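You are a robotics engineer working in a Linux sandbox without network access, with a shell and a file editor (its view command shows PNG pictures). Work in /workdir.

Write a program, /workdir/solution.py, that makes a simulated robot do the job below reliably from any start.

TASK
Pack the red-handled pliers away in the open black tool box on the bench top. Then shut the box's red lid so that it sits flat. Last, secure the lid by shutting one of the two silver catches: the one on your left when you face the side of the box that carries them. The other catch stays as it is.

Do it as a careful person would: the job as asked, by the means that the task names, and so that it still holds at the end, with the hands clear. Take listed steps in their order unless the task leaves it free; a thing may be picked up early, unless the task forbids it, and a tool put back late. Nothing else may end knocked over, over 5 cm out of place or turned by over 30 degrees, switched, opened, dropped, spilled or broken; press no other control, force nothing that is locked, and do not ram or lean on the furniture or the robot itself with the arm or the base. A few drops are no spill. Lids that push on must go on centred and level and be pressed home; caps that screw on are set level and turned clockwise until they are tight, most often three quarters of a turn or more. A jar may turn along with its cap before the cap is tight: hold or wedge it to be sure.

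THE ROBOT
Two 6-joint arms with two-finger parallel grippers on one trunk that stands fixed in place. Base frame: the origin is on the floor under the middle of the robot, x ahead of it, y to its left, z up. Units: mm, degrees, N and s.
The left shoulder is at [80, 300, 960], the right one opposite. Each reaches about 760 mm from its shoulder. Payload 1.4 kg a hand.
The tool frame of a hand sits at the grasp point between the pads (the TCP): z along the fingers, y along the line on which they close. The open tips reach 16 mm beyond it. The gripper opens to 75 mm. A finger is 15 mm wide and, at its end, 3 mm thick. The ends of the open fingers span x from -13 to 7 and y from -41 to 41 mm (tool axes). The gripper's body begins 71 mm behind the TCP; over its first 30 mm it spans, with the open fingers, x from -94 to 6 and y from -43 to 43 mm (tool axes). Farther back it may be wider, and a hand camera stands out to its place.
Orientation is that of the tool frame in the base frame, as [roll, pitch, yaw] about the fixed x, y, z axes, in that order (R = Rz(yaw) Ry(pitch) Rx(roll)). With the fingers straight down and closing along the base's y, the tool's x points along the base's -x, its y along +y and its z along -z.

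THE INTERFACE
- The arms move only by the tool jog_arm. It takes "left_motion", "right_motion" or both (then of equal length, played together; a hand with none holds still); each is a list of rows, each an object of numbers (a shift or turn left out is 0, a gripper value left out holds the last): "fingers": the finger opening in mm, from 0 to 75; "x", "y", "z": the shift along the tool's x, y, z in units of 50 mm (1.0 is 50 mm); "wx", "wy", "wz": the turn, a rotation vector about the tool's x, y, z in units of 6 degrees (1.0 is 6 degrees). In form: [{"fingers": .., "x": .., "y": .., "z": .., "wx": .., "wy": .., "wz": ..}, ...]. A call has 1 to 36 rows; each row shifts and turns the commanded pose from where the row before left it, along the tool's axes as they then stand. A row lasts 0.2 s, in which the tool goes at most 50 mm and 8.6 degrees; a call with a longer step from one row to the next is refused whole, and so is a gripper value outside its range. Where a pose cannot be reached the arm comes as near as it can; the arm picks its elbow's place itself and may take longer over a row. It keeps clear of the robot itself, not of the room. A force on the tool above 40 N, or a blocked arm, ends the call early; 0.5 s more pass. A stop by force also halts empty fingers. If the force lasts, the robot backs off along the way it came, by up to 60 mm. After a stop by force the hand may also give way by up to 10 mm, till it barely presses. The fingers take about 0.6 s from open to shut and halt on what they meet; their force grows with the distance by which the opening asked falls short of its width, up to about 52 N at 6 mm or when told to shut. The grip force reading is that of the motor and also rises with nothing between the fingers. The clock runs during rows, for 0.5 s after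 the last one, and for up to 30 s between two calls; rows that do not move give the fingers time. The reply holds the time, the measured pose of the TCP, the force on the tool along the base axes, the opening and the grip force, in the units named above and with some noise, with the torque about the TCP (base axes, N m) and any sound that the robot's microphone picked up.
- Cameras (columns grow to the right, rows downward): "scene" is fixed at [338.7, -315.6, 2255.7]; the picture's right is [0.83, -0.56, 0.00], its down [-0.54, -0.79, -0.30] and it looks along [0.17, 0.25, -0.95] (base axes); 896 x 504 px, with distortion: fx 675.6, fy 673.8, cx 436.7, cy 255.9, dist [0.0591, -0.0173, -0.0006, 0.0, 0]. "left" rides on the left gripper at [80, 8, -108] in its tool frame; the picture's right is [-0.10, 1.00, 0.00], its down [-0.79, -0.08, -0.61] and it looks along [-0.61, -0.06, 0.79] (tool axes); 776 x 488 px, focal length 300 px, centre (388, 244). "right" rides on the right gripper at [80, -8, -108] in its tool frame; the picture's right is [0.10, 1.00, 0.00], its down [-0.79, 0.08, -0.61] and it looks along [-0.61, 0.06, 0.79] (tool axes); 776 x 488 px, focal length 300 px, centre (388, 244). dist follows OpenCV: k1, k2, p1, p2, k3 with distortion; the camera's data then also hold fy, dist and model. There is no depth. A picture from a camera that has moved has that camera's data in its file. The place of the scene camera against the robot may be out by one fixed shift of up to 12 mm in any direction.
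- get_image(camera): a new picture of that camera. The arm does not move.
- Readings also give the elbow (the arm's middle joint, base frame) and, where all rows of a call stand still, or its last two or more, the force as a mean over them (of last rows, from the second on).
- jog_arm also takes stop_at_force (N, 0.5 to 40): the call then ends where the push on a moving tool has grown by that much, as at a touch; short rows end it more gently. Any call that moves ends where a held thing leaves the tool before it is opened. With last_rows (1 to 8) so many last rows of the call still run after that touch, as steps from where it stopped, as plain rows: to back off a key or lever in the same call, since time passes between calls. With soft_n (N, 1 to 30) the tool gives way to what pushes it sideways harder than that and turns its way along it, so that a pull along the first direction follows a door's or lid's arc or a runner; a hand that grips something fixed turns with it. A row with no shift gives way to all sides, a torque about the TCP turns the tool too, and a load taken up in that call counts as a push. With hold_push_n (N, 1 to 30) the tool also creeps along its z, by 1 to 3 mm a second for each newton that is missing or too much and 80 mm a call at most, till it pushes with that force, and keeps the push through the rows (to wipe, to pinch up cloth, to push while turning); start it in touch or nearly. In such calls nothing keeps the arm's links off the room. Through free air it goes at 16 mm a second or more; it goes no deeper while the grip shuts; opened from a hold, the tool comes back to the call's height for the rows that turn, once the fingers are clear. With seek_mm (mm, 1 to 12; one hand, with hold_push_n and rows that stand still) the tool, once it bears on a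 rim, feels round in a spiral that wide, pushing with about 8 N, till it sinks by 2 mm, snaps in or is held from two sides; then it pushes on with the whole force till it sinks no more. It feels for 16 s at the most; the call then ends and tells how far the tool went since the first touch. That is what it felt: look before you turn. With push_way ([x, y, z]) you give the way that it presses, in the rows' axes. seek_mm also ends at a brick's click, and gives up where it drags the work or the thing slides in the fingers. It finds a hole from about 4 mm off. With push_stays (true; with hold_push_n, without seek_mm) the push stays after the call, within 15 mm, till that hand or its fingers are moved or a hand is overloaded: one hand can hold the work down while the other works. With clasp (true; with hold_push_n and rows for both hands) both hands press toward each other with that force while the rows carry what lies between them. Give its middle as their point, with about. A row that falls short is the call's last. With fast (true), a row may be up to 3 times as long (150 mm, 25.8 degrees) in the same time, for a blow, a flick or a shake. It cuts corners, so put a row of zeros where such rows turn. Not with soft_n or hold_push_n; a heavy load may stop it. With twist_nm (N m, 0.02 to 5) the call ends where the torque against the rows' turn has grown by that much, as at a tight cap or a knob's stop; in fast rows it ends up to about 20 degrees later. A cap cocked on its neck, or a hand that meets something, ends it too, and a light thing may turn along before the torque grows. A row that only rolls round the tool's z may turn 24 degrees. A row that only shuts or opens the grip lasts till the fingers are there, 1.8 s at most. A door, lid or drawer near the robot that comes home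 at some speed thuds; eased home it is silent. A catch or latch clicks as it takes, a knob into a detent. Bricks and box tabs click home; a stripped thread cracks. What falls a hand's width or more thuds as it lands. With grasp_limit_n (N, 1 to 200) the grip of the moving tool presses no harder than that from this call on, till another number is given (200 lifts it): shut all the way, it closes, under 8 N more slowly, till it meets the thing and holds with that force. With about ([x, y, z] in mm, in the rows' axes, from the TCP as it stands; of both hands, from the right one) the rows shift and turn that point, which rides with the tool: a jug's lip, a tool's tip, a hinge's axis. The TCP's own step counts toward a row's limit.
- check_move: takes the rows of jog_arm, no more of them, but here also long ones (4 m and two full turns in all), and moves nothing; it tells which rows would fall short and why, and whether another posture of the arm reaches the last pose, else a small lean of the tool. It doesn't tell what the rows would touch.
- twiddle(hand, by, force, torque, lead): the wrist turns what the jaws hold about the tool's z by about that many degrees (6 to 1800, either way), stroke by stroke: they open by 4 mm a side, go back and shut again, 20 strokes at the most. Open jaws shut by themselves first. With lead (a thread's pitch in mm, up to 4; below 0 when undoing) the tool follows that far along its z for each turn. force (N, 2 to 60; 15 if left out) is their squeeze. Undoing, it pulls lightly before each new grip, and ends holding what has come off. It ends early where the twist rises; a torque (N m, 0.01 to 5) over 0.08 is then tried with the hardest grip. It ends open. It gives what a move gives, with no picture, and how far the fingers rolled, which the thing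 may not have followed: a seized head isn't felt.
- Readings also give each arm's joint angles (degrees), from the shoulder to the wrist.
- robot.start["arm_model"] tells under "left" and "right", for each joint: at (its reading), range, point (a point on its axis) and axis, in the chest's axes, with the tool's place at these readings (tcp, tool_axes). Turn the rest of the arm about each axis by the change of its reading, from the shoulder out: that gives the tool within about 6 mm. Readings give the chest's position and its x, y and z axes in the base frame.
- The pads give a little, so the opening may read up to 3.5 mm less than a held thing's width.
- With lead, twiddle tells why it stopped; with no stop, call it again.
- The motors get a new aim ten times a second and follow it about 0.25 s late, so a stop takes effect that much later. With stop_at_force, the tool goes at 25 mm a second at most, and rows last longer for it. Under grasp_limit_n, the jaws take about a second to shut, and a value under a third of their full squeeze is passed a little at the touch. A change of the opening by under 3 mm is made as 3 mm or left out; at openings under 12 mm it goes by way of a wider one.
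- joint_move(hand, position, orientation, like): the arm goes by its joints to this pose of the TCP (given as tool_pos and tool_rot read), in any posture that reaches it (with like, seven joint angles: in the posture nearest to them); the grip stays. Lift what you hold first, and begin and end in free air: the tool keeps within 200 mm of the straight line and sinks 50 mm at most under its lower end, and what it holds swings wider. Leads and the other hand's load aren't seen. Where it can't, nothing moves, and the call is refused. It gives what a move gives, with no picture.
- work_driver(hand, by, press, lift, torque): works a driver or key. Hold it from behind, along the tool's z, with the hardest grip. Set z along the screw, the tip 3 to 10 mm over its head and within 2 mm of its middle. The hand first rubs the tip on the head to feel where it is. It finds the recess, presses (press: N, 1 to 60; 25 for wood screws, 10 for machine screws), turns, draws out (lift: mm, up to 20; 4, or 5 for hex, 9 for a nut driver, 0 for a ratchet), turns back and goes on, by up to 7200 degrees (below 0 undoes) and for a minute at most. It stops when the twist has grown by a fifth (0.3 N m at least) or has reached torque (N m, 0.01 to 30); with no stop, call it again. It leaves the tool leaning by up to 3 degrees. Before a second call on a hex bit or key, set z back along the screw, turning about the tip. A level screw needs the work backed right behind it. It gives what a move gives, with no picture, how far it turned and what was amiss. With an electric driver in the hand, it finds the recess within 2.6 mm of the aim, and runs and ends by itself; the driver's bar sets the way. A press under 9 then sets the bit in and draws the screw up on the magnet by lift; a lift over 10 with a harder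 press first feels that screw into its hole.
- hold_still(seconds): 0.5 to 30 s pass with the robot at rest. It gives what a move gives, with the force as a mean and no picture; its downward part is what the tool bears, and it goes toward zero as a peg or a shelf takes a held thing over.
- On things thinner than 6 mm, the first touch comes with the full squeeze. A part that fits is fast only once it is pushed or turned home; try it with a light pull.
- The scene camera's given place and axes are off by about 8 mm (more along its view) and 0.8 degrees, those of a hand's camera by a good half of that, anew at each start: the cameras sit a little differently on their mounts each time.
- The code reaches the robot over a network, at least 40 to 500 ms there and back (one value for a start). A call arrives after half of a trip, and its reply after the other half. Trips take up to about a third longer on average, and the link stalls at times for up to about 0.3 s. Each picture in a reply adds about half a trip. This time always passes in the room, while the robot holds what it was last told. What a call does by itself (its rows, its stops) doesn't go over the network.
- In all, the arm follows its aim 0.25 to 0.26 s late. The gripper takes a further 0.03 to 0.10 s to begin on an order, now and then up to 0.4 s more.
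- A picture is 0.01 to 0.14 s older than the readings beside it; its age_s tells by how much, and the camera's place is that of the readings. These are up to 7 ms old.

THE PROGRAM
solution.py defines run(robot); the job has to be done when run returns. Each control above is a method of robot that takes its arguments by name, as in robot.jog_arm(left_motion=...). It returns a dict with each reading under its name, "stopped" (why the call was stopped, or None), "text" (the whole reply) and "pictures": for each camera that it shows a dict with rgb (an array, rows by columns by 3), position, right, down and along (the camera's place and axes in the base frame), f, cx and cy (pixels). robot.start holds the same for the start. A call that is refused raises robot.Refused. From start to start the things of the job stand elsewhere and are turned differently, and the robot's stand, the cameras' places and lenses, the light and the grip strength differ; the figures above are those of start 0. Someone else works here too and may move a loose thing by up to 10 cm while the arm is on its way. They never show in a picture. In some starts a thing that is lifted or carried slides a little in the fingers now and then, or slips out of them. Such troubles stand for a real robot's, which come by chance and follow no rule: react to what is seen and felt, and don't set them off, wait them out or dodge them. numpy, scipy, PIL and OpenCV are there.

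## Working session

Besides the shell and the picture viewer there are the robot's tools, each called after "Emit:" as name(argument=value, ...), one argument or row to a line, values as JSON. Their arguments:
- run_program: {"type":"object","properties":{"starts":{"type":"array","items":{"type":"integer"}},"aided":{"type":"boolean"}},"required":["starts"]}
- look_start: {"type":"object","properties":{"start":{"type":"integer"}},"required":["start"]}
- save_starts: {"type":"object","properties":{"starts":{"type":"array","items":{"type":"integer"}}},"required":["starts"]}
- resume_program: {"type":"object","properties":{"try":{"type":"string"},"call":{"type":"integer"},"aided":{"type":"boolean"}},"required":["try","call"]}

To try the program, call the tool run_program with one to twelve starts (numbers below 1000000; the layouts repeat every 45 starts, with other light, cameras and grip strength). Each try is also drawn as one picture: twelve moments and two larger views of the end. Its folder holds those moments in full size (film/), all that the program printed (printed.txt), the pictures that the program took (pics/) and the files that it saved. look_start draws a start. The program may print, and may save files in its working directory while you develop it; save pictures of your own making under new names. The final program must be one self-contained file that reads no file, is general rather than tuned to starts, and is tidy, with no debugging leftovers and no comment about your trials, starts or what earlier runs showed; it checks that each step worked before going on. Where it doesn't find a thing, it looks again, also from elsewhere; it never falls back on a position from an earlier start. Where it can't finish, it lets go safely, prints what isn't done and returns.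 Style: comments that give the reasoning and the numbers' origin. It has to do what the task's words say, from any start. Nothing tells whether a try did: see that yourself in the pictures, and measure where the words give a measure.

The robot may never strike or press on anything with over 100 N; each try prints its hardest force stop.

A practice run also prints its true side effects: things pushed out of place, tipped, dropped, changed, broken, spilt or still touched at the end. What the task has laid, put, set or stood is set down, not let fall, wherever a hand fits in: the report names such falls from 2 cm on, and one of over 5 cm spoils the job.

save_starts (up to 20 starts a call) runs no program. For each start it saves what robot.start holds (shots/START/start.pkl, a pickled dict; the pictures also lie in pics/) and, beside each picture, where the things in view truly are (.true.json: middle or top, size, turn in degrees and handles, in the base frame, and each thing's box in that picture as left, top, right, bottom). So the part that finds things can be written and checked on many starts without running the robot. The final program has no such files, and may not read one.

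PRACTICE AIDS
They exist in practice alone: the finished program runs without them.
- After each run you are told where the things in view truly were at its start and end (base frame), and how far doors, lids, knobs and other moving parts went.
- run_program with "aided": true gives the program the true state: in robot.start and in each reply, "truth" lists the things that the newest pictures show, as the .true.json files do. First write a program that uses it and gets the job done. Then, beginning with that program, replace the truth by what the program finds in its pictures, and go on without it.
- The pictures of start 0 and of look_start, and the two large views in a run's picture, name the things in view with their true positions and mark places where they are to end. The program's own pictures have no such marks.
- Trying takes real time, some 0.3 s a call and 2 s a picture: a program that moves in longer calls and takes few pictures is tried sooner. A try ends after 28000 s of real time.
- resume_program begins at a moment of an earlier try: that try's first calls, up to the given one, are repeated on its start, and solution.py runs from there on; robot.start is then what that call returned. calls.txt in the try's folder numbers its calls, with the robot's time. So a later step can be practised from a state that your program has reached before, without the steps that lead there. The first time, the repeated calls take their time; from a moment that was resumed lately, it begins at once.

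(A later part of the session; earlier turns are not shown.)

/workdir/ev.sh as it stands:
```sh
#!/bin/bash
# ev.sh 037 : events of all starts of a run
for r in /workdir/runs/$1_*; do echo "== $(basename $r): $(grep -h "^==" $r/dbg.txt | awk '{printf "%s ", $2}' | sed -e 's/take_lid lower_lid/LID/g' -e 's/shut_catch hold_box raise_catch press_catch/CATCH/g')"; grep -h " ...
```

Emit:
run_program(
  starts=[17,20,0,3,4,2,6,9,11,19,24],
  aided=true,
)

```text
start 17: the program ran to its end; ended at 341 s after 127 calls; force stops 0; side effects: none; picture: runs/038_start17/film.png
truly, at the start (base frame, mm): pliers middle [745.0, -241.0, 868.0], turned 46.0 degrees; tool box top [694.0, 160.0, 863.0], turned -17.0 degrees; tool box lid middle [746.0, 328.0, 1078.0], turned to 105.0 degrees (shut 0.0, open 105.0); tool box left catch middle [545.0, 57.0, 939.0], turned to 90.0 degrees (shut 0.0, open 90.0); oily hose clamp middle [680.0, -376.0, 866.0], turned 0.0 degrees; rubber mallet middle [650.0, 550.0, 889.0], turned -80.0 degrees; tool box middle [694.0, 160.0, 921.0], turned -17.0 degrees; oily hose clamp middle [680.0, -506.0, 866.0], turned 0.0 degrees
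truly, at the end (base frame, mm): tool box lid middle [692.0, 157.0, 1026.0], turned to -0.0 degrees (shut 0.0, open 105.0); tool box left catch middle [551.0, 79.0, 986.0], turned to 0.0 degrees (shut 0.0, open 90.0); rubber mallet middle [650.0, 550.0, 889.0], turned -80.0 degrees; oily hose clamp middle [680.0, -376.0, 866.0], turned 0.0 degrees
truly, parts that move: tool box lid turns from 0 (shut) to 105 (open) degrees: 105 at the start, -0 to 105 on the way, -0 at the end; tool box left catch turns from 0 (shut) to 90 (open) degrees: 90 at the start, -0 to 90 on the way, 0 at the end; tool box right catch turns from 0 (shut) to 90 (open) degrees: 90 at the start, 90 to 90 on the way, 90 at the end; ultrasonic bath timer knob turns from 0 (shut) to 270 (open) degrees: 0 at the start, 0 to 0 on the way, 0 at the end; spray bottle trigger turns from 0 (shut) to 20 (open) degrees: -0 at the start, -0 to -0 on the way, -0 at the end; ultrasonic bath power button slides from 0 (shut) to 2 (open) mm: -0 at the start, -0 to -0 on the way, -0 at the end

start 20: the program ran to its end; ended at 334 s after 154 calls; force stops 0; side effects: none; picture: runs/038_start20/film.png
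truly, at the start (base frame, mm): pliers middle [660.0, -310.0, 868.0], turned 19.0 degrees; tool box top [691.0, -36.0, 863.0], turned 18.0 degrees; tool box lid middle [637.0, 131.0, 1078.0], turned to 105.0 degrees (shut 0.0, open 105.0); tool box left catch middle [628.0, -206.0, 939.0], turned to 90.0 degrees (shut 0.0, open 90.0); rubber mallet middle [650.0, 350.0, 889.0], turned -80.0 degrees; tool box middle [691.0, -36.0, 921.0], turned 18.0 degrees; oily hose clamp middle [680.0, -576.0, 866.0], turned 0.0 degrees; vice screw bar middle [465.0, 700.0, 906.0], turned to -0.0 degrees (shut 0.0, open 200.0); vice jaw middle [540.0, 700.0, 930.0], slid to -0.0 (shut 0.0, open 80.0)
truly, at the end (base frame, mm): tool box lid middle [692.0, -39.0, 1026.0], turned to -0.0 degrees (shut 0.0, open 105.0); tool box left catch middle [620.0, -184.0, 986.0], turned to 0.0 degrees (shut 0.0, open 90.0); rubber mallet middle [650.0, 350.0, 889.0], turned -80.0 degrees; vice screw bar middle [465.0, 700.0, 906.0], turned to -0.0 degrees (shut 0.0, open 200.0)
truly, parts that move: tool box lid turns from 0 (shut) to 105 (open) degrees: 105 at the start, -0 to 105 on the way, -0 at the end; tool box left catch turns from 0 (shut) to 90 (open) degrees: 90 at the start, -0 to 90 on the way, 0 at the end; vice screw bar turns from 0 (shut) to 200 (open) degrees: -0 at the start, -0 to -0 on the way, -0 at the end; vice jaw slides from 0 (shut) to 80 (open) mm: -0 at the start, -0 to -0 on the way, -0 at the end; tool box right catch turns from 0 (shut) to 90 (open) degrees: 90 at the start, 90 to 90 on the way, 90 at the end

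start 0: the program ran to its end; ended at 285 s after 120 calls; force stops 0; side effects: none; picture: runs/038_start0/film.png
truly, at the start (base frame, mm): pliers middle [610.0, -237.0, 868.0], turned -150.0 degrees; tool box top [677.0, -31.0, 863.0], turned 4.0 degrees; tool box lid middle [665.0, 144.0, 1078.0], turned to 105.0 degrees (shut 0.0, open 105.0); tool box left catch middle [575.0, -181.0, 939.0], turned to 90.0 degrees (shut 0.0, open 90.0); rubber mallet middle [600.0, 500.0, 889.0], turned -80.0 degrees; oily hose clamp middle [630.0, -426.0, 866.0], turned 0.0 degrees; oily hose clamp middle [630.0, -556.0, 866.0], turned 0.0 degrees; tool box middle [677.0, -31.0, 921.0], turned 4.0 degrees; steel angle bracket middle [810.0, 283.0, 885.0], turned -70.0 degrees; tool box right catch middle [799.0, -166.0, 939.0], turned to 90.0 degrees (shut 0.0, open 90.0)
truly, at the end (base frame, mm): tool box lid middle [678.0, -36.0, 1026.0], turned to -0.0 degrees (shut 0.0, open 105.0); tool box left catch middle [574.0, -160.0, 986.0], turned to 0.0 degrees (shut 0.0, open 90.0); rubber mallet middle [600.0, 500.0, 889.0], turned -80.0 degrees; oily hose clamp middle [630.0, -426.0, 866.0], turned 0.0 degrees; oily hose clamp middle [630.0, -556.0, 866.0], turned 0.0 degrees
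truly, parts that move: tool box lid turns from 0 (shut) to 105 (open) degrees: 105 at the start, -0 to 105 on the way, -0 at the end; tool box left catch turns from 0 (shut) to 90 (open) degrees: 90 at the start, -0 to 90 on the way, 0 at the end; tool box right catch turns from 0 (shut) to 90 (open) degrees: 90 at the start, 90 to 90 on the way, 90 at the end; ultrasonic bath timer knob turns from 0 (shut) to 270 (open) degrees: 0 at the start, 0 to 0 on the way, 0 at the end; ultrasonic bath power button slides from 0 (shut) to 2 (open) mm: -0 at the start, -0 to -0 on the way, -0 at the end

start 3: the program ran to its end; ended at 315 s after 124 calls; force stops 0; side effects: none; picture: runs/038_start3/film.png
truly, at the start (base frame, mm): pliers middle [578.0, -325.0, 868.0], turned 29.0 degrees; tool box top [668.0, 122.0, 863.0], turned -12.0 degrees; tool box lid middle [704.0, 294.0, 1078.0], turned to 105.0 degrees (shut 0.0, open 105.0); tool box left catch middle [529.0, 5.0, 939.0], turned to 90.0 degrees (shut 0.0, open 90.0); oily hose clamp middle [630.0, -476.0, 866.0], turned 0.0 degrees; rubber mallet middle [600.0, 450.0, 889.0], turned -80.0 degrees; oily hose clamp middle [630.0, -606.0, 866.0], turned 0.0 degrees; tool box middle [668.0, 122.0, 921.0], turned -12.0 degrees; tool box right catch middle [748.0, -41.0, 939.0], turned to 90.0 degrees (shut 0.0, open 90.0)
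truly, at the end (base frame, mm): tool box lid middle [667.0, 118.0, 1026.0], turned to -0.0 degrees (shut 0.0, open 105.0); tool box left catch middle [534.0, 27.0, 986.0], turned to 0.0 degrees (shut 0.0, open 90.0); rubber mallet middle [600.0, 450.0, 889.0], turned -80.0 degrees; oily hose clamp middle [630.0, -476.0, 866.0], turned 0.0 degrees
truly, parts that move: tool box lid turns from 0 (shut) to 105 (open) degrees: 105 at the start, -0 to 105 on the way, -0 at the end; tool box left catch turns from 0 (shut) to 90 (open) degrees: 90 at the start, -0 to 90 on the way, 0 at the end; tool box right catch turns from 0 (shut) to 90 (open) degrees: 90 at the start, 90 to 90 on the way, 90 at the end; ultrasonic bath timer knob turns from 0 (shut) to 270 (open) degrees: 0 at the start, 0 to 0 on the way, 0 at the end; spray bottle trigger turns from 0 (shut) to 20 (open) degrees: -0 at the start, -0 to -0 on the way, -0 at the end

start 4: the program ran to its end; ended at 289 s after 124 calls; force stops 0; side effects: none; picture: runs/038_start4/film.png
truly, at the start (base frame, mm): pliers middle [736.0, -249.0, 868.0], turned 96.0 degrees; tool box top [660.0, -19.0, 863.0], turned 0.0 degrees; tool box lid middle [660.0, 156.0, 1078.0], turned to 105.0 degrees (shut 0.0, open 105.0); tool box left catch middle [548.0, -162.0, 939.0], turned to 90.0 degrees (shut 0.0, open 90.0); rubber mallet middle [600.0, 300.0, 889.0], turned -80.0 degrees; vice screw bar middle [415.0, 650.0, 906.0], turned to -0.0 degrees (shut 0.0, open 200.0); vice jaw middle [490.0, 650.0, 930.0], slid to -0.0 (shut 0.0, open 80.0); tool box middle [660.0, -19.0, 921.0], turned 0.0 degrees; tool box right catch middle [772.0, -162.0, 939.0], turned to 90.0 degrees (shut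 0.0, open 90.0); oily hose clamp middle [630.0, -626.0, 866.0], turned 0.0 degrees; steel angle bracket middle [810.0, 301.0, 885.0], turned -70.0 degrees
truly, at the end (base frame, mm): tool box lid middle [660.0, -24.0, 1026.0], turned to -0.0 degrees (shut 0.0, open 105.0); tool box left catch middle [548.0, -140.0, 986.0], turned to 0.0 degrees (shut 0.0, open 90.0); vice screw bar middle [415.0, 650.0, 906.0], turned to -0.0 degrees (shut 0.0, open 200.0); rubber mallet middle [600.0, 300.0, 889.0], turned -80.0 degrees; vice jaw middle [490.0, 650.0, 930.0], slid to -0.0 (shut 0.0, open 80.0)
truly, parts that move: tool box lid turns from 0 (shut) to 105 (open) degrees: 105 at the start, -0 to 105 on the way, -0 at the end; tool box left catch turns from 0 (shut) to 90 (open) degrees: 90 at the start, -0 to 90 on the way, 0 at the end; vice screw bar turns from 0 (shut) to 200 (open) degrees: -0 at the start, -0 to -0 on the way, -0 at the end; vice jaw slides from 0 (shut) to 80 (open) mm: -0 at the start, -0 to -0 on the way, -0 at the end; tool box right catch turns from 0 (shut) to 90 (open) degrees: 90 at the start, 90 to 90 on the way, 90 at the end

start 2: the program ran to its end; ended at 307 s after 133 calls; force stops 0; side effects: none; picture: runs/038_start2/film.png
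truly, at the start (base frame, mm): pliers middle [691.0, -287.0, 868.0], turned -6.0 degrees; tool box top [692.0, -43.0, 863.0], turned 10.0 degrees; tool box lid middle [663.0, 130.0, 1078.0], turned to 105.0 degrees (shut 0.0, open 105.0); tool box left catch middle [605.0, -203.0, 939.0], turned to 90.0 degrees (shut 0.0, open 90.0); rubber mallet middle [650.0, 350.0, 889.0], turned -80.0 degrees; tool box middle [692.0, -43.0, 921.0], turned 10.0 degrees; oily hose clamp middle [680.0, -576.0, 866.0], turned 0.0 degrees; vice screw bar middle [465.0, 700.0, 906.0], turned to -0.0 degrees (shut 0.0, open 200.0); vice jaw middle [540.0, 700.0, 930.0], slid to -0.0 (shut 0.0, open 80.0)
truly, at the end (base frame, mm): tool box lid middle [692.0, -47.0, 1026.0], turned to -0.0 degrees (shut 0.0, open 105.0); tool box left catch middle [601.0, -180.0, 986.0], turned to 0.0 degrees (shut 0.0, open 90.0); rubber mallet middle [650.0, 350.0, 889.0], turned -80.0 degrees; vice screw bar middle [465.0, 700.0, 906.0], turned to -0.0 degrees (shut 0.0, open 200.0)
truly, parts that move: tool box lid turns from 0 (shut) to 105 (open) degrees: 105 at the start, -0 to 105 on the way, -0 at the end; tool box left catch turns from 0 (shut) to 90 (open) degrees: 90 at the start, -0 to 90 on the way, 0 at the end; vice screw bar turns from 0 (shut) to 200 (open) degrees: -0 at the start, -0 to -0 on the way, -0 at the end; vice jaw slides from 0 (shut) to 80 (open) mm: -0 at the start, -0 to -0 on the way, -0 at the end; tool box right catch turns from 0 (shut) to 90 (open) degrees: 90 at the start, 90 to 90 on the way, 90 at the end

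start 6: the program ran to its end; ended at 299 s after 125 calls; force stops 0; side effects: none; picture: runs/038_start6/film.png
truly, at the start (base frame, mm): pliers middle [634.0, -146.0, 868.0], turned -62.0 degrees; tool box top [720.0, 82.0, 863.0], turned -6.0 degrees; tool box lid middle [738.0, 257.0, 1078.0], turned to 105.0 degrees (shut 0.0, open 105.0); tool box left catch middle [594.0, -49.0, 939.0], turned to 90.0 degrees (shut 0.0, open 90.0); oily hose clamp middle [680.0, -476.0, 866.0], turned 0.0 degrees; rubber mallet middle [650.0, 450.0, 889.0], turned -80.0 degrees; oily hose clamp middle [680.0, -606.0, 866.0], turned 0.0 degrees
truly, at the end (base frame, mm): tool box lid middle [720.0, 78.0, 1026.0], turned to -0.0 degrees (shut 0.0, open 105.0); tool box left catch middle [596.0, -26.0, 986.0], turned to 0.0 degrees (shut 0.0, open 90.0); rubber mallet middle [650.0, 450.0, 889.0], turned -80.0 degrees
truly, parts that move: tool box lid turns from 0 (shut) to 105 (open) degrees: 105 at the start, -0 to 105 on the way, -0 at the end; tool box left catch turns from 0 (shut) to 90 (open) degrees: 90 at the start, -0 to 90 on the way, 0 at the end; tool box right catch turns from 0 (shut) to 90 (open) degrees: 90 at the start, 90 to 90 on the way, 90 at the end

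start 9: the program ran to its end; ended at 239 s after 102 calls; force stops 0; side effects: none; picture: runs/038_start9/film.png
truly, at the start (base frame, mm): pliers middle [591.0, -258.0, 868.0], turned -106.0 degrees; tool box top [667.0, 71.0, 863.0], turned 7.0 degrees; tool box lid middle [645.0, 245.0, 1078.0], turned to 105.0 degrees (shut 0.0, open 105.0); tool box left catch middle [574.0, -85.0, 939.0], turned to 90.0 degrees (shut 0.0, open 90.0); oily hose clamp middle [630.0, -426.0, 866.0], turned 0.0 degrees; rubber mallet middle [600.0, 500.0, 889.0], turned -80.0 degrees; oily hose clamp middle [630.0, -556.0, 866.0], turned 0.0 degrees; tool box middle [667.0, 71.0, 921.0], turned 7.0 degrees
truly, at the end (base frame, mm): tool box lid middle [667.0, 68.0, 1026.0], turned to -0.0 degrees (shut 0.0, open 105.0); tool box left catch middle [570.0, -61.0, 986.0], turned to 0.0 degrees (shut 0.0, open 90.0); rubber mallet middle [600.0, 500.0, 889.0], turned -80.0 degrees; oily hose clamp middle [630.0, -426.0, 866.0], turned 0.0 degrees
truly, parts that move: tool box lid turns from 0 (shut) to 105 (open) degrees: 105 at the start, -0 to 105 on the way, -0 at the end; tool box left catch turns from 0 (shut) to 90 (open) degrees: 90 at the start, -0 to 90 on the way, 0 at the end; tool box right catch turns from 0 (shut) to 90 (open) degrees: 90 at the start, 90 to 90 on the way, 90 at the end

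start 11: the program ran to its end; ended at 283 s after 122 calls; force stops 0; side effects: none; picture: runs/038_start11/film.png
truly, at the start (base frame, mm): pliers middle [594.0, -200.0, 868.0], turned -58.0 degrees; tool box top [685.0, 46.0, 863.0], turned 0.0 degrees; tool box lid middle [685.0, 221.0, 1078.0], turned to 105.0 degrees (shut 0.0, open 105.0); tool box left catch middle [573.0, -97.0, 939.0], turned to 90.0 degrees (shut 0.0, open 90.0); rubber mallet middle [650.0, 500.0, 889.0], turned -80.0 degrees; oily hose clamp middle [680.0, -426.0, 866.0], turned 0.0 degrees; tool box middle [685.0, 46.0, 921.0], turned 0.0 degrees; oily hose clamp middle [680.0, -556.0, 866.0], turned 0.0 degrees; greasy bearing middle [600.0, -700.0, 866.0], turned 0.0 degrees
truly, at the end (base frame, mm): tool box lid middle [685.0, 42.0, 1026.0], turned to -0.0 degrees (shut 0.0, open 105.0); tool box left catch middle [573.0, -75.0, 986.0], turned to 0.0 degrees (shut 0.0, open 90.0); rubber mallet middle [650.0, 500.0, 889.0], turned -80.0 degrees
truly, parts that move: tool box lid turns from 0 (shut) to 105 (open) degrees: 105 at the start, -0 to 105 on the way, -0 at the end; tool box left catch turns from 0 (shut) to 90 (open) degrees: 90 at the start, -0 to 90 on the way, 0 at the end; tool box right catch turns from 0 (shut) to 90 (open) degrees: 90 at the start, 90 to 90 on the way, 90 at the end

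start 19: the program ran to its end; ended at 290 s after 123 calls; force stops 0; side effects: none; picture: runs/038_start19/film.png
truly, at the start (base frame, mm): pliers middle [759.0, -187.0, 868.0], turned 122.0 degrees; tool box top [682.0, 131.0, 863.0], turned 22.0 degrees; tool box lid middle [617.0, 294.0, 1078.0], turned to 105.0 degrees (shut 0.0, open 105.0); tool box left catch middle [630.0, -43.0, 939.0], turned to 90.0 degrees (shut 0.0, open 90.0); oily hose clamp middle [630.0, -376.0, 866.0], turned 0.0 degrees; oily hose clamp middle [630.0, -506.0, 866.0], turned 0.0 degrees; rubber mallet middle [600.0, 550.0, 889.0], turned -80.0 degrees; tool box middle [682.0, 131.0, 921.0], turned 22.0 degrees
truly, at the end (base frame, mm): tool box lid middle [684.0, 127.0, 1026.0], turned to -0.0 degrees (shut 0.0, open 105.0); tool box left catch middle [622.0, -22.0, 986.0], turned to 0.0 degrees (shut 0.0, open 90.0); rubber mallet middle [600.0, 550.0, 889.0], turned -80.0 degrees; oily hose clamp middle [630.0, -376.0, 866.0], turned 0.0 degrees; oily hose clamp middle [630.0, -506.0, 866.0], turned 0.0 degrees; greasy bearing middle [550.0, -650.0, 866.0], turned 0.0 degrees
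truly, parts that move: tool box lid turns from 0 (shut) to 105 (open) degrees: 105 at the start, -0 to 105 on the way, -0 at the end; tool box left catch turns from 0 (shut) to 90 (open) degrees: 90 at the start, -0 to 90 on the way, 0 at the end; tool box right catch turns from 0 (shut) to 90 (open) degrees: 90 at the start, 90 to 90 on the way, 90 at the end; ultrasonic bath timer knob turns from 0 (shut) to 270 (open) degrees: 0 at the start, 0 to 0 on the way, 0 at the end; ultrasonic bath power button slides from 0 (shut) to 2 (open) mm: -0 at the start, -0 to -0 on the way, -0 at the end

start 24: the program ran to its end; ended at 257 s after 107 calls; force stops 0; side effects: none; picture: runs/038_start24/film.png
truly, at the start (base frame, mm): pliers middle [737.0, -442.0, 868.0], turned 87.0 degrees; tool box top [684.0, -38.0, 863.0], turned 4.0 degrees; tool box lid middle [670.0, 137.0, 1078.0], turned to 105.0 degrees (shut 0.0, open 105.0); tool box left catch middle [584.0, -189.0, 939.0], turned to 90.0 degrees (shut 0.0, open 90.0); rubber mallet middle [600.0, 450.0, 889.0], turned -80.0 degrees; greasy bearing middle [550.0, -750.0, 866.0], turned 0.0 degrees; oily hose clamp middle [630.0, -606.0, 866.0], turned 0.0 degrees; oily hose clamp middle [630.0, -476.0, 866.0], turned 0.0 degrees; greasy bearing middle [550.0, -810.0, 866.0], turned 0.0 degrees; tool box middle [684.0, -38.0, 921.0], turned 4.0 degrees
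truly, at the end (base frame, mm): tool box lid middle [684.0, -42.0, 1026.0], turned to -0.0 degrees (shut 0.0, open 105.0); tool box left catch middle [582.0, -167.0, 986.0], turned to 0.0 degrees (shut 0.0, open 90.0); rubber mallet middle [600.0, 450.0, 889.0], turned -80.0 degrees; oily hose clamp middle [630.0, -476.0, 866.0], turned 0.0 degrees
truly, parts that move: tool box lid turns from 0 (shut) to 105 (open) degrees: 105 at the start, -0 to 105 on the way, -0 at the end; tool box left catch turns from 0 (shut) to 90 (open) degrees: 90 at the start, -0 to 90 on the way, 0 at the end; tool box right catch turns from 0 (shut) to 90 (open) degrees: 90 at the start, 90 to 90 on the way, 90 at the end; ultrasonic bath timer knob turns from 0 (shut) to 270 (open) degrees: 0 at the start, 0 to 0 on the way, 0 at the end; spray bottle trigger turns from 0 (shut) to 20 (open) degrees: -0 at the start, -0 to -0 on the way, -0 at the end; ultrasonic bath power button slides from 0 (shut) to 2 (open) mm: -0 at the start, -0 to -0 on the way, -0 at the end
```

```bash
cd /workdir && rm -rf old/src_038 && cp -r src old/src_038 && ./ev.sh 038; cat runs/038_*/printed.txt | sort | uniq -c; grep -h see_load runs/038_*/dbg.txt | cut -c1-200
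```

```text
== 038_start0: pick_up pick_up hand_over lay_down LID CATCH 
   #61 ['left']  None ['the left forearm leant on something, up to 7 N']
   #82 ['left']  None ["left hand out of reach, approached as far as the arm can: row 1 (row 1: the arm can't take that pose from this posture; short by 0.0 mm and 3.0 de
   #114 ['left']  stopped in row 5 (left hand): the held thing left the tool []
 #69 pliers True (65, 92) tries 16 [671.4 -60.   32.2] 1 [([668.0, -46.0, 872.0], 32.0)]
== 038_start11: nudge pick_up hand_over lay_down LID CATCH 
   #66 ['left']  None ['left hand out of reach, approached as far as the arm can: row 1 (row 1: the arm is stretched; short by 0.0 mm and 4.0 degrees)']
   #116 ['left']  stopped in row 4 (left hand): the held thing left the tool []
 #71 pliers True (62, 92) tries 16 [694.5  32.5 338.3] 0 [([701.0, 38.0, 872.0], -22.0)]
== 038_start17: nudge pick_up hand_over lay_down LID CATCH 
   #117 ['left', 'right']  stopped in row 8 (left hand): the arm was blocked ['heard: click']
 #79 pliers True (68, 92) tries 16 [724.2 140.  140.8] 0 [([735.0, 142.0, 872.0], 141.0)]
== 038_start19: nudge pick_up hand_over lay_down LID CATCH 
   #65 ['left']  stopped in row 8 (left hand): the held thing left the tool ['heard: thud']
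   #117 ['left']  stopped in row 5 (left hand): the held thing left the tool []
 #70 pliers True (65, 92) tries 16 [ 686.6  114.  -160.5] 7 [([690.0, 114.0, 872.0], -164.0)]
== 038_start2: nudge pick_up lay_down pick_up lay_down LID CATCH 
   #45 ['right']  stopped in row 6 (right hand): the held thing left the tool []
   #123 ['left', 'right']  stopped in row 8 (right hand): the arm was blocked ['heard: click']
 #80 pliers True (62, 92) tries 16 [728.8   3.9 348.2] 0 [([730.0, -5.0, 872.0], -11.0)]
== 038_start20: pick_up nudge nudge nudge nudge pick_up lay_down LID CATCH 
   #92 ['right']  None ['right hand out of reach, approached as far as the arm can: row 1 (row 1: the arm is stretched; short by 0.0 mm and 3.0 degrees)']
   #142 ['left', 'right']  stopped in row 8 (right hand): the arm was blocked ['heard: click']
   #146 ['right']  None ["right hand out of reach, approached as far as the arm can: row 7 (row 7: the arm can't take that pose from this posture; short by 8.0 mm and 0.0
 #97 pliers True (62, 92) tries 16 [714.  -24.4 355.4] 1 [([721.0, -29.0, 872.0], -3.0)]
== 038_start24: nudge pick_up lay_down LID CATCH 
   #101 ['left']  stopped in row 4 (left hand): the held thing left the tool []
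 #59 pliers True (63, 92) tries 16 [735.9 -14.3 167.8] 1 [([735.0, -10.0, 872.0], 168.0)]
== 038_start3: pick_up nudge pick_up hand_over lay_down LID CATCH 
   #70 ['left']  stopped in row 18 (left hand): the held thing left the tool ['heard: thud']
   #118 ['left']  stopped in row 6 (left hand): the held thing left the tool []
 #75 pliers True (69, 92) tries 16 [700.3 113.7 145.9] 0 [([708.0, 113.0, 872.0], 146.0)]
== 038_start4: nudge nudge pick_up lay_down LID CATCH 
   #114 ['left', 'right']  stopped in row 9 (right hand): the arm was blocked ['heard: click']
 #71 pliers True (64, 92) tries 16 [676.2  11.1  22.4] 0 [([689.0, 1.0, 872.0], 22.0)]
== 038_start6: nudge pick_up hand_over lay_down LID CATCH 
   #119 ['left']  stopped in row 5 (left hand): the held thing left the tool []
 #73 pliers True (69, 92) tries 16 [ 683.8   49.3 -167.6] 0 [([686.0, 45.0, 872.0], -167.0)]
== 038_start9: pick_up lay_down LID CATCH 
   #92 ['left', 'right']  stopped in row 8 (right hand): the arm was blocked ['heard: click']
 #45 pliers True (67, 92) tries 16 [633.6 114.2 177.4] 0 [([623.0, 131.0, 872.0], 179.0)]
 #43 see_load True 63 92 [63, 61, 66] moved [ 1.4  0.5 -0.5 -0.1 -0.4 -1.6] pliers at [ 574.8 -109.  1228.2]
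 #47 see_load True 72 87 [61, 63, 72] moved [ 1.8  4.9 -8.2 -6.4 -3.  -1.3] pliers at [ 602.5 -182.3 1056.5]
 #55 see_load True 76 92 [76, 78, 76] moved [ 1.4 -2.  -0.7  0.2 -1.4 -0.6] pliers at [ 606.7 -138.6  968.8]
 #49 see_load True 65 84 [65, 69, 70] moved [ 0.3 -1.3 -0.1 -0.2 -0.2 -1. ] pliers at [ 596.7 -155.1 1061.1]
 #54 see_load True 65 92 [65, 64, 64] moved [-0.  -0.  -0.3 -0.  -0.1  1.9] pliers at [ 588.5 -190.8  975.9]
 #48 see_load True 59 83 [59, 63, 64] moved [-0.3  0.2  0.1  0.1 -0.5 -2.2] pliers at [ 644.6  -75.3 1074.3]
```

```bash
cd /workdir && cat pl.sh; ./pl.sh 038_start0 200 | tail -42
```

```text
#!/bin/bash
# pl.sh run : the pliers part of a log
f=/workdir/runs/$1/dbg.txt; a=$(grep -n -m1 " pliers " $f | cut -d: -f1); n=$(grep -n -m1 "== take_lid" $f | cut -d: -f1)
sed -n "${a:-1},${n:-\$}p" $f | grep -v "KEPT\|settle 0x" | sed -e 's/dq \[[^]]*\]//' -e 's/array//g' -e 's/np.float64//' -e 's/  */ /g' -e 's/, (\[[^]]*\]))/)/' -e 's/tcp-in-box //' -e 's/ x lid=105.0 catch=90.0//' -e 's/\.0\([],) ]\)/\1/g' | cut -c1-${2:-130}
 #38 t=93 r to [ 577.2 -358. 917.7] err [ 0.9 -1.9 2.6] F [-4.4, -0.6, -4.6] w 24.4 
 #39 truth pliers@[566, -304, 904]/-82.0/2 ol box@[677, -31, 921]/4.0/0
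 plan_lay right -0.8
 plan_lay left 16.1
 plan_lay left 6.9
== hand_over #39 180 
 #40 grip left (75,) {} -> 74.9 0.0
 #41 t=102 r to [ 625.5 -130.1 1224.4] err [-2.9 -0.1 1.6] F [-4.3, -0.8, -2.8] w 24.4 
 #42 t=108 l to [ 504.2 62.4 1265.6] err [-2.1 0.2 1.7] F [-2.4, -0.4, -1.7] w 74.9 
 #43 see_load True 63 92 [63, 61, 66] moved [ 1.4 0.5 -0.5 -0.1 -0.4 -1.6] pliers at [ 574.8 -109. 1228.2]
 #44 truth pliers@[571, -101, 1218]/-14.0/85 ol box@[677, -31, 921]/4.0/0
 #45 t=114 l to [ 509.3 -34.9 1235.8] err [-1.9 1. 1.3] F [-0.7, 0.4, 1.6] w 74.9 
 #46 t=117 l to [ 524.6 -66.2 1232.7] err [-1.1 0.1 -0. ] F [-6.3, 4.2, -5.7] w 74.9 
 #47 t=119 l to [ 539.9 -97.6 1229.8] err [-1.7 1.5 1.2] F [-5.5, 2.8, -2.7] w 74.9 
 #48 grip left (0,) {} -> 52.8 51.8
 #49 t=122 l to [ 539.1 -96.2 1230.8] err [-0.2 0.1 1. ] F [-0.2, 0.4, 0.6] w 52.8 
 #50 t=124 r to [ 624.1 -129.8 1226.3] err [-0. 0.3 -1. ] F [-2.8, -0.3, -0.7] w 24.4 
 #51 grip right (75,) {} -> 74.6 0.0
 #52 t=128 r to [ 598.3 -183.3 1220.3] err [ 2.8 2. -3.1] F [6.5, -0.6, 1.5] w 74.6 
 #53 t=132 r to [ 270. -340. 1010.] err [ 1.1 -0.7 0.8] F [1.8, 0.2, 1] w 74.6 
 #54 truth pliers@[571, -101, 1217]/-14.0/86 ol box@[677, -31, 921]/4.0/0
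== lay_down #54 left 
 plan_lay left 8.2
 #55 t=138 l to [ 532. 103.9 1421.1] err [ 0.5 -0.4 -2.4] F [-1.8, 1, -5.5] w 52.8 
 #56 look left False (0, 0) tries 1 box [680.4 -37.3 3.6] moved [0. 0. 0.] [ 0.6 -0.2 -0.1 -2.6 1. -1.1] [-7.7 -3. 0.6]
 #57 look scene True (143, 177) tries 1 box [680.4 -37.2 3.7] moved [-0. 0.1 0. ]
 #58 t=139 l to [ 532. 104. 1421.1] err [ 0.1 -1.4 -2.6] F [1.3, 0.8, -1.3] w 52.8 
 #60 t=150 l to [654.7 -49.3 963.2] err [-2.6 1. 5.9] F [-2.9, 2.6, -1.4] w 52.8 
 #61 ['left'] STOP/TEXT None ['the left forearm leant on something, up to 7 N']
 #61 t=153 l to [645.8 -55.7 891.8] err [-3.5 -3.9 8.7] F [-0.9, -0.7, 0.6] w 52.8 
 #62 t=155 l to [642.2 -59.6 900.4] err [-2.4 -0.8 -1.7] F [-6.4, 4.7, 2.2] w 52.8 ('push', [0, 0, -2])
 #63 grip left (0, 2) {} -> 53.6 4.9
 #64 grip left (70.8,) {} -> 70.2 0.1
 #66 t=170 l to [ 532. 104. 1421.1] err [ 3.2 -0.9 -4.3] F [-1, -0.7, -1.5] w 70.5 
 #67 truth pliers@[668, -46, 872]/32.0/179
 #68 t=178 l to [ 468.5 -54.7 1069.9] err [-1.3 2.2 -3. ] F [-2.5, 7.6, -1.7] w 70.5 
 #69 look left True (56, 76) tries 1 box [680.6 -36.9 3.6] moved [-0.4 -3.4 0. ] [ 0.6 -0.2 -0.2 -3. 0.9 -0.9] [-8.1 -5. 0.4]
 #69 pliers True (65, 92) tries 16 [671.4 -60. 32.2] 1 [([668, -46, 872], 32)]
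 #70 t=186 l to [ 380.1 31.8 1155.9] err [-0.6 -0.1 -3.7] F [1.7, -1.8, 2.4] w 70.5 
 #71 look left True (162, 174) tries 1 box [681. -29.7 4.3] moved [-2. -1.5 -0.9] [ 0.5 -0.2 -0.2 -2.8 1. -1.1] [-10.8 -4.9 0. ]
 #72 fit_lid True 105 [(70, 169), (67, 193), (55, 167), (163, 175)] [681.1 -29.5 4.3]
== take_lid #72
```

```bash
cd /workdir && for s in 19 3; do ./pl.sh 038_start$s 190 | sed -n '/== hand_over/,$p' | cut -c1-190; done
```

```text
== hand_over #45 180 
 #46 grip left (75,) {} -> 75 0.1
 #47 t=124 r to [ 531.8 -164.5 1075.9] err [ 1. 0.9 -7.5] F [5.3, 0.2, -3.1] w 24 
 #48 t=131 l to [ 567.1 -74.8 1100.5] err [-1.2 -0.5 7.3] F [-4.2, 2.4, -0.3] w 75 
 #49 see_load True 65 84 [65, 69, 70] moved [ 0.3 -1.3 -0.1 -0.2 -0.2 -1. ] pliers at [ 596.7 -155.1 1061.1]
 #50 truth pliers@[594, -146, 1065]/-176.0/96 ol box@[682, 131, 921]/22.0/0
 #51 t=137 l to [ 577.4 -100.3 1070.7] err [0.3 0.6 1. ] F [-6.7, 3, -0.8] w 75 
 #52 t=139 l to [ 600.3 -125.9 1063.9] err [-1.4 -1.3 1.5] F [-5.7, 4, -1.2] w 75 
 #53 t=142 l to [ 623.3 -151.4 1056.9] err [-1.3 0.9 2.8] F [-8.6, 4.9, -0.8] w 75 
 #54 grip left (0,) {} -> 53.8 59.6
 #55 t=145 l to [ 622.5 -150.6 1057.8] err [ 0.4 -0.2 2.3] F [2.8, -1.9, -0.3] w 53.8 
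 #56 t=147 r to [ 531.9 -164.7 1070. ] err [-0.3 -0.2 -0.6] F [2.4, 1, -0.5] w 24 
 #57 grip right (75,) {} -> 74.6 0.0
 #58 t=151 r to [ 496.2 -213.5 1069.5] err [ 1.7 -0.3 -2.5] F [3.7, -0.5, -0.7] w 74.6 
 #59 t=156 r to [ 270. -340. 1010.] err [-0.7 -0.2 -1.9] F [0.7, -1, -0.4] w 74.6 
 #60 truth pliers@[593, -146, 1065]/-175.0/93 ol box@[682, 131, 921]/22.0/0
== lay_down #60 left 
 plan_lay left 18.1
 #61 t=162 l to [ 678.1 112. 1080.8] err [-1.5 -1.1 4.4] F [-0.2, -0.1, -1.2] w 52.8 
 #62 look left True (43, 71) tries 1 box [686.5 126.9 21.6] moved [-1.3 -4.2 -1.4] [-0.3 0.3 -0.1 0.6 -2.2 0.3] [ 4.8 -0.4 0.3]
 #63 t=164 l to [ 678.1 112.4 1080.8] err [-1.1 -0. -5.6] F [-1.2, -0.5, -1.7] w 52.8 
 #64 settle 1x err [ 1.4 -0.3 3.3]
 #65 ['left'] STOP/TEXT stopped in row 8 (left hand): the held thing left the tool; the commanded pose is now the measured one ['heard: thud']
 #65 t=168 l to [667.8 119.9 920.9] err [ 13.3 -8.1 118.9] F [-1.1, 1.2, -1.6] w 0 
 #66 t=171 l to [ 678.1 112.4 1080.8] err [ 2.4 -1.4 -0.5] F [10.3, -4.7, 2.3] w 0 
 #67 truth pliers@[690, 114, 872]/-164.0/179 ol box@[682, 131, 921]/22.0/0
 #68 fix_aim left True
 #69 t=178 l to [ 522.1 47.5 1068.4] err [-0.8 0.4 -1. ] F [-1.1, 2.9, 0] w 0 
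 #70 look left True (40, 67) tries 1 box [686.9 127.3 21.5] moved [-2.6 -1.3 1. ] [-0.3 0.3 -0.1 0.6 -2.2 0.4] [ 3.3 -1.8 1.3]
 #70 pliers True (65, 92) tries 16 [ 686.6 114. -160.5] 7 [([690, 114, 872], -164)]
 #71 t=184 l to [ 350.7 46. 1108.1] err [ 0.5 -1.3 -3.5] F [1.2, -5.4, 1.9] w 0 
 #72 look left True (90, 99) tries 1 box [684.9 125.7 21.9] moved [2.5 3. 1.8] [-0.3 0.3 -0.1 0.7 -1.6 0.6] [ 3.1 -2.3 1.7]
 #73 fit_lid True 105 [(36, 139), (36, 152), (39, 156), (90, 99)] [685.1 125.6 21.9]
== take_lid #73
== hand_over #50 0 
 #51 grip left (75,) {} -> 75 0.0
 #52 t=132 r to [ 591. -241.9 965. ] err [-0.2 -1.5 0.9] F [0, -0.2, -0.2] w 54.2 
 #53 t=138 l to [ 446.9 -160. 1035.4] err [ 0. -0.8 4. ] F [-2.4, 5.3, -2.1] w 75 
 #54 see_load True 65 92 [65, 64, 64] moved [-0. -0. -0.3 -0. -0.1 1.9] pliers at [ 588.5 -190.8 975.9]
 #55 truth pliers@[592, -194, 980]/98.0/68 ol box@[668, 122, 921]/-12.0/0
 #56 t=144 l to [ 520.4 -100.2 1019.8] err [ 0.3 -1.7 -5.3] F [3.4, -5.8, 0.6] w 75 
 #57 t=146 l to [ 548. -115.3 1004.4] err [-0.9 -1.1 2.2] F [-5.9, 4.8, -0.8] w 75 
 #58 t=148 l to [ 575.7 -130.6 989.6] err [-0.9 -0.9 3.4] F [-6.6, 5.5, -0.7] w 75 
 #59 grip left (0,) {} -> 23.2 53.3
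 #60 t=152 l to [ 574.4 -131.5 991.7] err [ 0.6 -0.4 2.1] F [-1.5, 1.4, -0.6] w 23.2 
 #61 t=154 r to [ 591.1 -242.9 965.4] err [-0.3 -0.9 -0.5] F [2.2, -0.1, 1.8] w 54.2 
 #62 grip right (75,) {} -> 75 0.1
 #63 t=159 r to [ 553.7 -290.4 973.6] err [-1.5 -0.2 -2.4] F [3.5, -0.3, -2.2] w 75 
 #64 t=165 r to [ 270. -340. 1010.] err [-1.3 -1.5 0.6] F [1.3, -1.3, -1.5] w 75 
 #65 truth pliers@[592, -194, 979]/98.0/68 ol box@[668, 122, 921]/-12.0/0
== lay_down #65 left 
 plan_lay left 23.3
 #66 t=170 l to [ 642.9 144. 1101. ] err [ 0.7 -0.6 -11.6] F [1.2, -0.8, -3.4] w 23 
 #67 look left True (74, 74) tries 1 box [665.7 130.5 -11.2] moved [-1.3 0.5 -4.1] [ 0.1 -0.2 -0.3 -3.8 1.5 -1.2] [-25.2 3.1 -0.2]
 #68 t=173 l to [ 643.1 143.9 1101. ] err [ 0.4 -0.5 -6.8] F [6, -1.7, 0.1] w 23 
 #69 settle 1x err [ 0. -0.3 0.8]
 #70 ['left'] STOP/TEXT stopped in row 18 (left hand): the held thing left the tool; the commanded pose is now the measured one ['heard: thud']
 #70 t=179 l to [648.4 139.3 904.4] err [ 7.4 -1.3 52.5] F [0.6, -0.4, -0.1] w 0 
 #71 t=184 l to [ 643.1 143.9 1101. ] err [ 0.1 0.7 -4.2] F [4.3, -0.5, 1.3] w 0 
 #72 truth pliers@[708, 113, 872]/146.0/1 ol box@[668, 122, 921]/-12.0/0
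 #73 fix_aim left True
 #74 t=190 l to [ 515.2 127.8 1073.8] err [ 0.1 0.6 -4.5] F [3.1, -1.2, 1.1] w 0 
 #75 look left True (62, 63) tries 1 box [665.9 130.8 -11.1] moved [-0.4 -1.8 2.4] [ 0.1 -0.2 -0.3 -4.1 1.7 -1.1] [-26.6 2.3 1.2]
 #75 pliers True (69, 92) tries 16 [700.3 113.7 145.9] 0 [([708, 113, 872], 146)]
 #76 t=201 l to [ 390.8 304.7 1117.9] err [-0.5 -0.8 -0.8] F [-2.1, -3.4, -2.1] w 0 
 #77 look left True (135, 159) tries 1 box [663.3 131. -10.8] moved [3.2 2.5 0.6] [ 0.1 -0.3 -0.3 -4.2 1.6 -1.2] [-26.8 2.4 1.5]
 #78 fit_lid True 105 [(46, 157), (49, 191), (42, 187), (131, 159)] [663.4 131. -10.8]
== take_lid #78
```

```bash
cd /workdir && ./pl.sh 038_start0 200 | head -34; grep -n "#8[0-4] " runs/038_start0/dbg.txt | cut -c1-420
```

```text
 #22 pliers True (77, 92) tries 8 [ 618.7 -248.1 -150.6] 0 [([610, -237, 868], -150)]
 #23 t=55 r to [ 535.9 -313. 1004.5] err [0.7 0. 1.3] F [-5.2, 2, -0.4] w 74.9 
 #24 look right True (30, 43) tries 1 box [681.6 -36.5 3.6] moved [2.2 1.5 1.7] [ 0.1 -0. 0.1 2.1 2.5 1. ] [8.6 1.2 0. ]
 #24 pliers True (71, 92) tries 17 [ 618.1 -247.6 -150.8] 0 [([610, -237, 868], -150)]
== pick_up #24 [ 58. 180. 43. -10.]
 #25 grip right ((50.068701300187044),) {} -> 49.9 0.0
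 #26 t=65 r to [ 552.7 -287.4 910.7] err [-0.6 -1.3 0.9] F [-0.8, 0.5, 2.4] w 49.9 
 #27 look right True (92, 97) tries 1 box [681. -36.7 3.6] moved [0.9 0. 0.4] [ 0.1 -0.1 0. 2.5 2.7 1.2] [9.7 1.1 0.3]
 #27 pliers True (72, 92) tries 25 [ 579.5 -300. 265.4] 1 [([567, -299, 868], -87)]
 #28 truth pliers@[562, -304, 868]/-76.0/1 ol box@[677, -31, 921]/4.0/0
 #29 t=74 r to [ 513.9 -341. 996.1] err [-1.3 0.1 0.4] F [-3.4, 1.3, -0.8] w 49.9 
 #30 look right False (21, 27) tries 1 box [680.7 -37.4 3.6] moved [0. 0. 0.] [ 0.1 -0.1 0. 2.5 2.8 1.2] [9.3 0.9 0.9]
 #30 pliers True (77, 92) tries 9 [ 572.7 -304.8 279.2] 10 [([562, -304, 868], -76)]
== pick_up #30 [58. 0. 12. 10.]
 #31 grip right ((52.03185487840675),) {} -> 53 0.2
 #32 t=81 r to [ 576.7 -355.6 917.7] err [0. 0.2 1.9] F [-3.1, 0.2, -0.6] w 53 
 #33 look right False (0, 0) tries 1 box [680.4 -37.3 3.6] moved [0. 0. 0.] [ 0.1 -0.1 0. 2.5 2.8 1.1] [9.1 0.9 0.8]
 #33 pliers True (32, 51) tries 17 [ 573.7 -307.1 278.6] 9 [([562, -304, 868], -76)]
 #34 t=85 r to [ 577.2 -358. 917.7] err [-0. -0.1 2.1] F [-6.9, 0.9, -1.2] w 53 
 #35 t=87 r to [ 580.3 -360.9 876.3] err [1.1 0.8 7.5] F [5.8, -0.4, 6.3] w 53 
 #36 t=88 r to [ 581.5 -360.1 883.8] err [-0.3 0.1 -0. ] F [3.8, 0.7, 5.8] w 53 ('push', [0, 0, -2])
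 #37 grip right (0,) {} -> 24.4 51.5
 #38 t=93 r to [ 577.2 -358. 917.7] err [ 0.9 -1.9 2.6] F [-4.4, -0.6, -4.6] w 24.4 
 #39 truth pliers@[566, -304, 904]/-82.0/2 ol box@[677, -31, 921]/4.0/0
 plan_lay right -0.8
 plan_lay left 16.1
 plan_lay left 6.9
== hand_over #39 180 
 #40 grip left (75,) {} -> 74.9 0.0
 #41 t=102 r to [ 625.5 -130.1 1224.4] err [-2.9 -0.1 1.6] F [-4.3, -0.8, -2.8] w 24.4 
 #42 t=108 l to [ 504.2 62.4 1265.6] err [-2.1 0.2 1.7] F [-2.4, -0.4, -1.7] w 74.9 
 #43 see_load True 63 92 [63, 61, 66] moved [ 1.4 0.5 -0.5 -0.1 -0.4 -1.6] pliers at [ 574.8 -109. 1228.2]
 #44 truth pliers@[571, -101, 1218]/-14.0/85 ol box@[677, -31, 921]/4.0/0
 #45 t=114 l to [ 509.3 -34.9 1235.8] err [-1.9 1. 1.3] F [-0.7, 0.4, 1.6] w 74.9 
104: #80 truth pliers@[668, -46, 872]/32.0/179 x lid=105.0 catch=90.0 ol box@[678, -30, 921]/4.0/0
105:== lower_lid #80 [-49.8  -0.   -0. ]
106:   #81 t=207 l to [ 487.9  -72.5 1066.9] err [-2.7 -3.5  2.9] dq [ 0.4 -0.7  0.5 -0.3 -0.8  0.6] F [-2.7, 3.4, -2.4] w 55.1 ('push', [-0.0, 1.0, 2.0])
107:   #82 ['left'] STOP/TEXT None ["left hand out of reach, approached as far as the arm can: row 1 (row 1: the arm can't take that pose from this posture; short by 0.0 mm and 3.0 degrees)"]
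108:   #82 grip left (75.0,) {} -> 74.9 0.0
109:   #83 t=212 l to [ 503.3  -84.8 1042.9] err [-3.1  2.6 20.8] dq [ 0.1 -1.7 -1.2  1.7 -0.1  0.6] F [-6.4, 5.4, -5.3] w 74.9 ('push', [-0.0, 0.0, 3.0])
110:   #83 settle 0x err [-3.1  2.6 20.8]
111:   #84 ['left'] STOP/TEXT None ['heard: thud']
112:   #84 t=215 l to [ 461.7  -84.9 1060.2] err [ 4.9 14.4 38.1] dq [-0.9 -2.2 -2.6  1.   2.2 -0.7] F [2.0, -1.5, 0.3] w 74.9 ('push', [-0.0, 0.0, 3.0])
```

```bash
cd /workdir && ./pl.sh 038_start20 170 | grep -v " look \| grip \|settle\|r to" ; grep -n "#14[2-9] " runs/038_start20/dbg.txt | cut -c1-330
```

```text
 #22 pliers True (81, 92) tries 8 [ 640.7 -317.7 18.4] 1 [([660, -310, 868], 19)]
 #24 pliers True (85, 92) tries 1 [ 642.1 -310.9 18.4] 0 [([660, -310, 868], 19)]
== pick_up #24 [-46. 0. 38. 4.]
 #27 pliers True (56, 86) tries 17 [ 713. -281.7 55.7] 0 [([715, -280, 868], 79)]
 #28 truth pliers@[715, -280, 868]/79.0/1 ol box@[691, -36, 921]/18.0/0
 #30 pliers True (84, 92) tries 1 [ 698.1 -284.1 78. ] 1 [([715, -280, 868], 79)]
== nudge #30 [ -1. -22. 65.] [18. 53. 65.]
 #39 truth pliers@[676, -275, 868]/35.0/1 ol box@[691, -36, 921]/18.0/0
 #41 pliers True (82, 90) tries 1 [ 659. -276. 34.3] 0 [([676, -275, 868], 35)]
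== nudge #41 [ 1. -22. 20.] [18. 48. 65.]
 #49 truth pliers@[680, -278, 868]/35.0/1 ol box@[691, -36, 921]/18.0/0
 #51 pliers True (82, 92) tries 1 [ 664.4 -276.8 34.9] 0 [([680, -278, 868], 35)]
== nudge #51 [ 1. -46. 20.] [ 0. 40. 45.]
 #59 truth pliers@[681, -278, 868]/36.0/1 ol box@[691, -36, 921]/18.0/0
 #61 pliers True (83, 92) tries 1 [ 665.4 -280.3 35.1] 0 [([681, -278, 868], 36)]
== nudge #61 [ 1. -66. 20.] [ 0. 25. 45.]
 #69 truth pliers@[682, -278, 868]/39.0/1 ol box@[691, -36, 921]/18.0/0
 #71 pliers True (82, 92) tries 1 [ 667.3 -281.2 38.3] 0 [([682, -278, 868], 39)]
== pick_up #71 [-46. 0. 43. 4.]
 #74 pliers True (74, 92) tries 1 [ 665.4 -278.3 38.7] 0 [([682, -278, 868], 39)]
 #83 truth pliers@[671, -282, 889]/41.0/1 ol box@[691, -36, 921]/18.0/0
 plan_lay right 22.6
== lay_down #83 right 
 plan_lay right 22.6
 #92 ['right'] STOP/TEXT None ['right hand out of reach, approached as far as the arm can: row 1 (row 1: the arm is stretched; short by 0 mm and 3 degrees)']
 #94 truth pliers@[721, -29, 872]/-3.0/1 ol box@[691, -36, 921]/18.0/0
 #95 fix_aim right True
 #97 pliers True (62, 92) tries 16 [714. -24.4 355.4] 1 [([721, -29, 872], -3)]
 #99 t=224 l to [ 342.8 -78.1 1099.6] err [-1.4 1.2 0.4] F [-0.4, 0.6, 1] w 75 
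 #101 fit_lid True 105 [(35, 134), (38, 137), (39, 144), (88, 106)] [680.9 -39.3 17.7]
== take_lid #101
179:   #142 ['left', 'right'] STOP/TEXT stopped in row 8 (right hand): the arm was blocked; the commanded pose is now the measured one ['heard: click']
180:   #142 squeeze ('left', 30, array([-113. ,   87.3,  160.7])) ('right', 29, array([-107.5, -124.9,  143.4]))
181: #143 truth x lid=-0.0 catch=-0.0 ol box@[691, -35, 921]/18.0/0
182: #144 truth x lid=-0.0 catch=-0.0 ol box@[691, -35, 921]/18.0/0
183:   #145 t=315 r to [ 613.6 -204.  1009.1] err [ 0.2 -2.7 -1.3] dq [-0.4  0.6 -0.5  0.2 -0.9 -0.2] F [-7.8, 0.5, -1.2] w 0.0 
184:   #146 ['right'] STOP/TEXT None ["right hand out of reach, approached as far as the arm can: row 7 (row 7: the arm can't take that pose from this posture; short by 8.0 mm and 0.0 degrees)"]
185:   #146 t=317 r to [ 596.  -247.3 1026.9] err [ -4.9  17.7 -11.2] dq [ 1.6  2.3 -0.5  1.6 -2.7 -0.3] F [-0.5, 0.3, -0.2] w 0.0 
186:   #147 t=319 r to [ 591.1 -229.7 1015.7] err [-0.  -0.1  0.1] dq [-0.   0.2 -0.5  0.3 -0.  -0. ] F [0.8, 1.1, 0.7] w 0.0 
187:   #148 t=320 r to [ 596.  -247.3 1026.9] err [ 0.7 -0.5 -3.6] dq [-0.1 -0.8  3.  -2.2 -1.   0.4] F [6.6, -1.8, 0.2] w 0.0 
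188:   #149 t=322 l to [ 541.8   20.4 1030.9] err [0. 0. 0.] dq [0. 0. 0. 0. 0. 0.] F [2.3, 2.7, 3.9] w 49.9 
```

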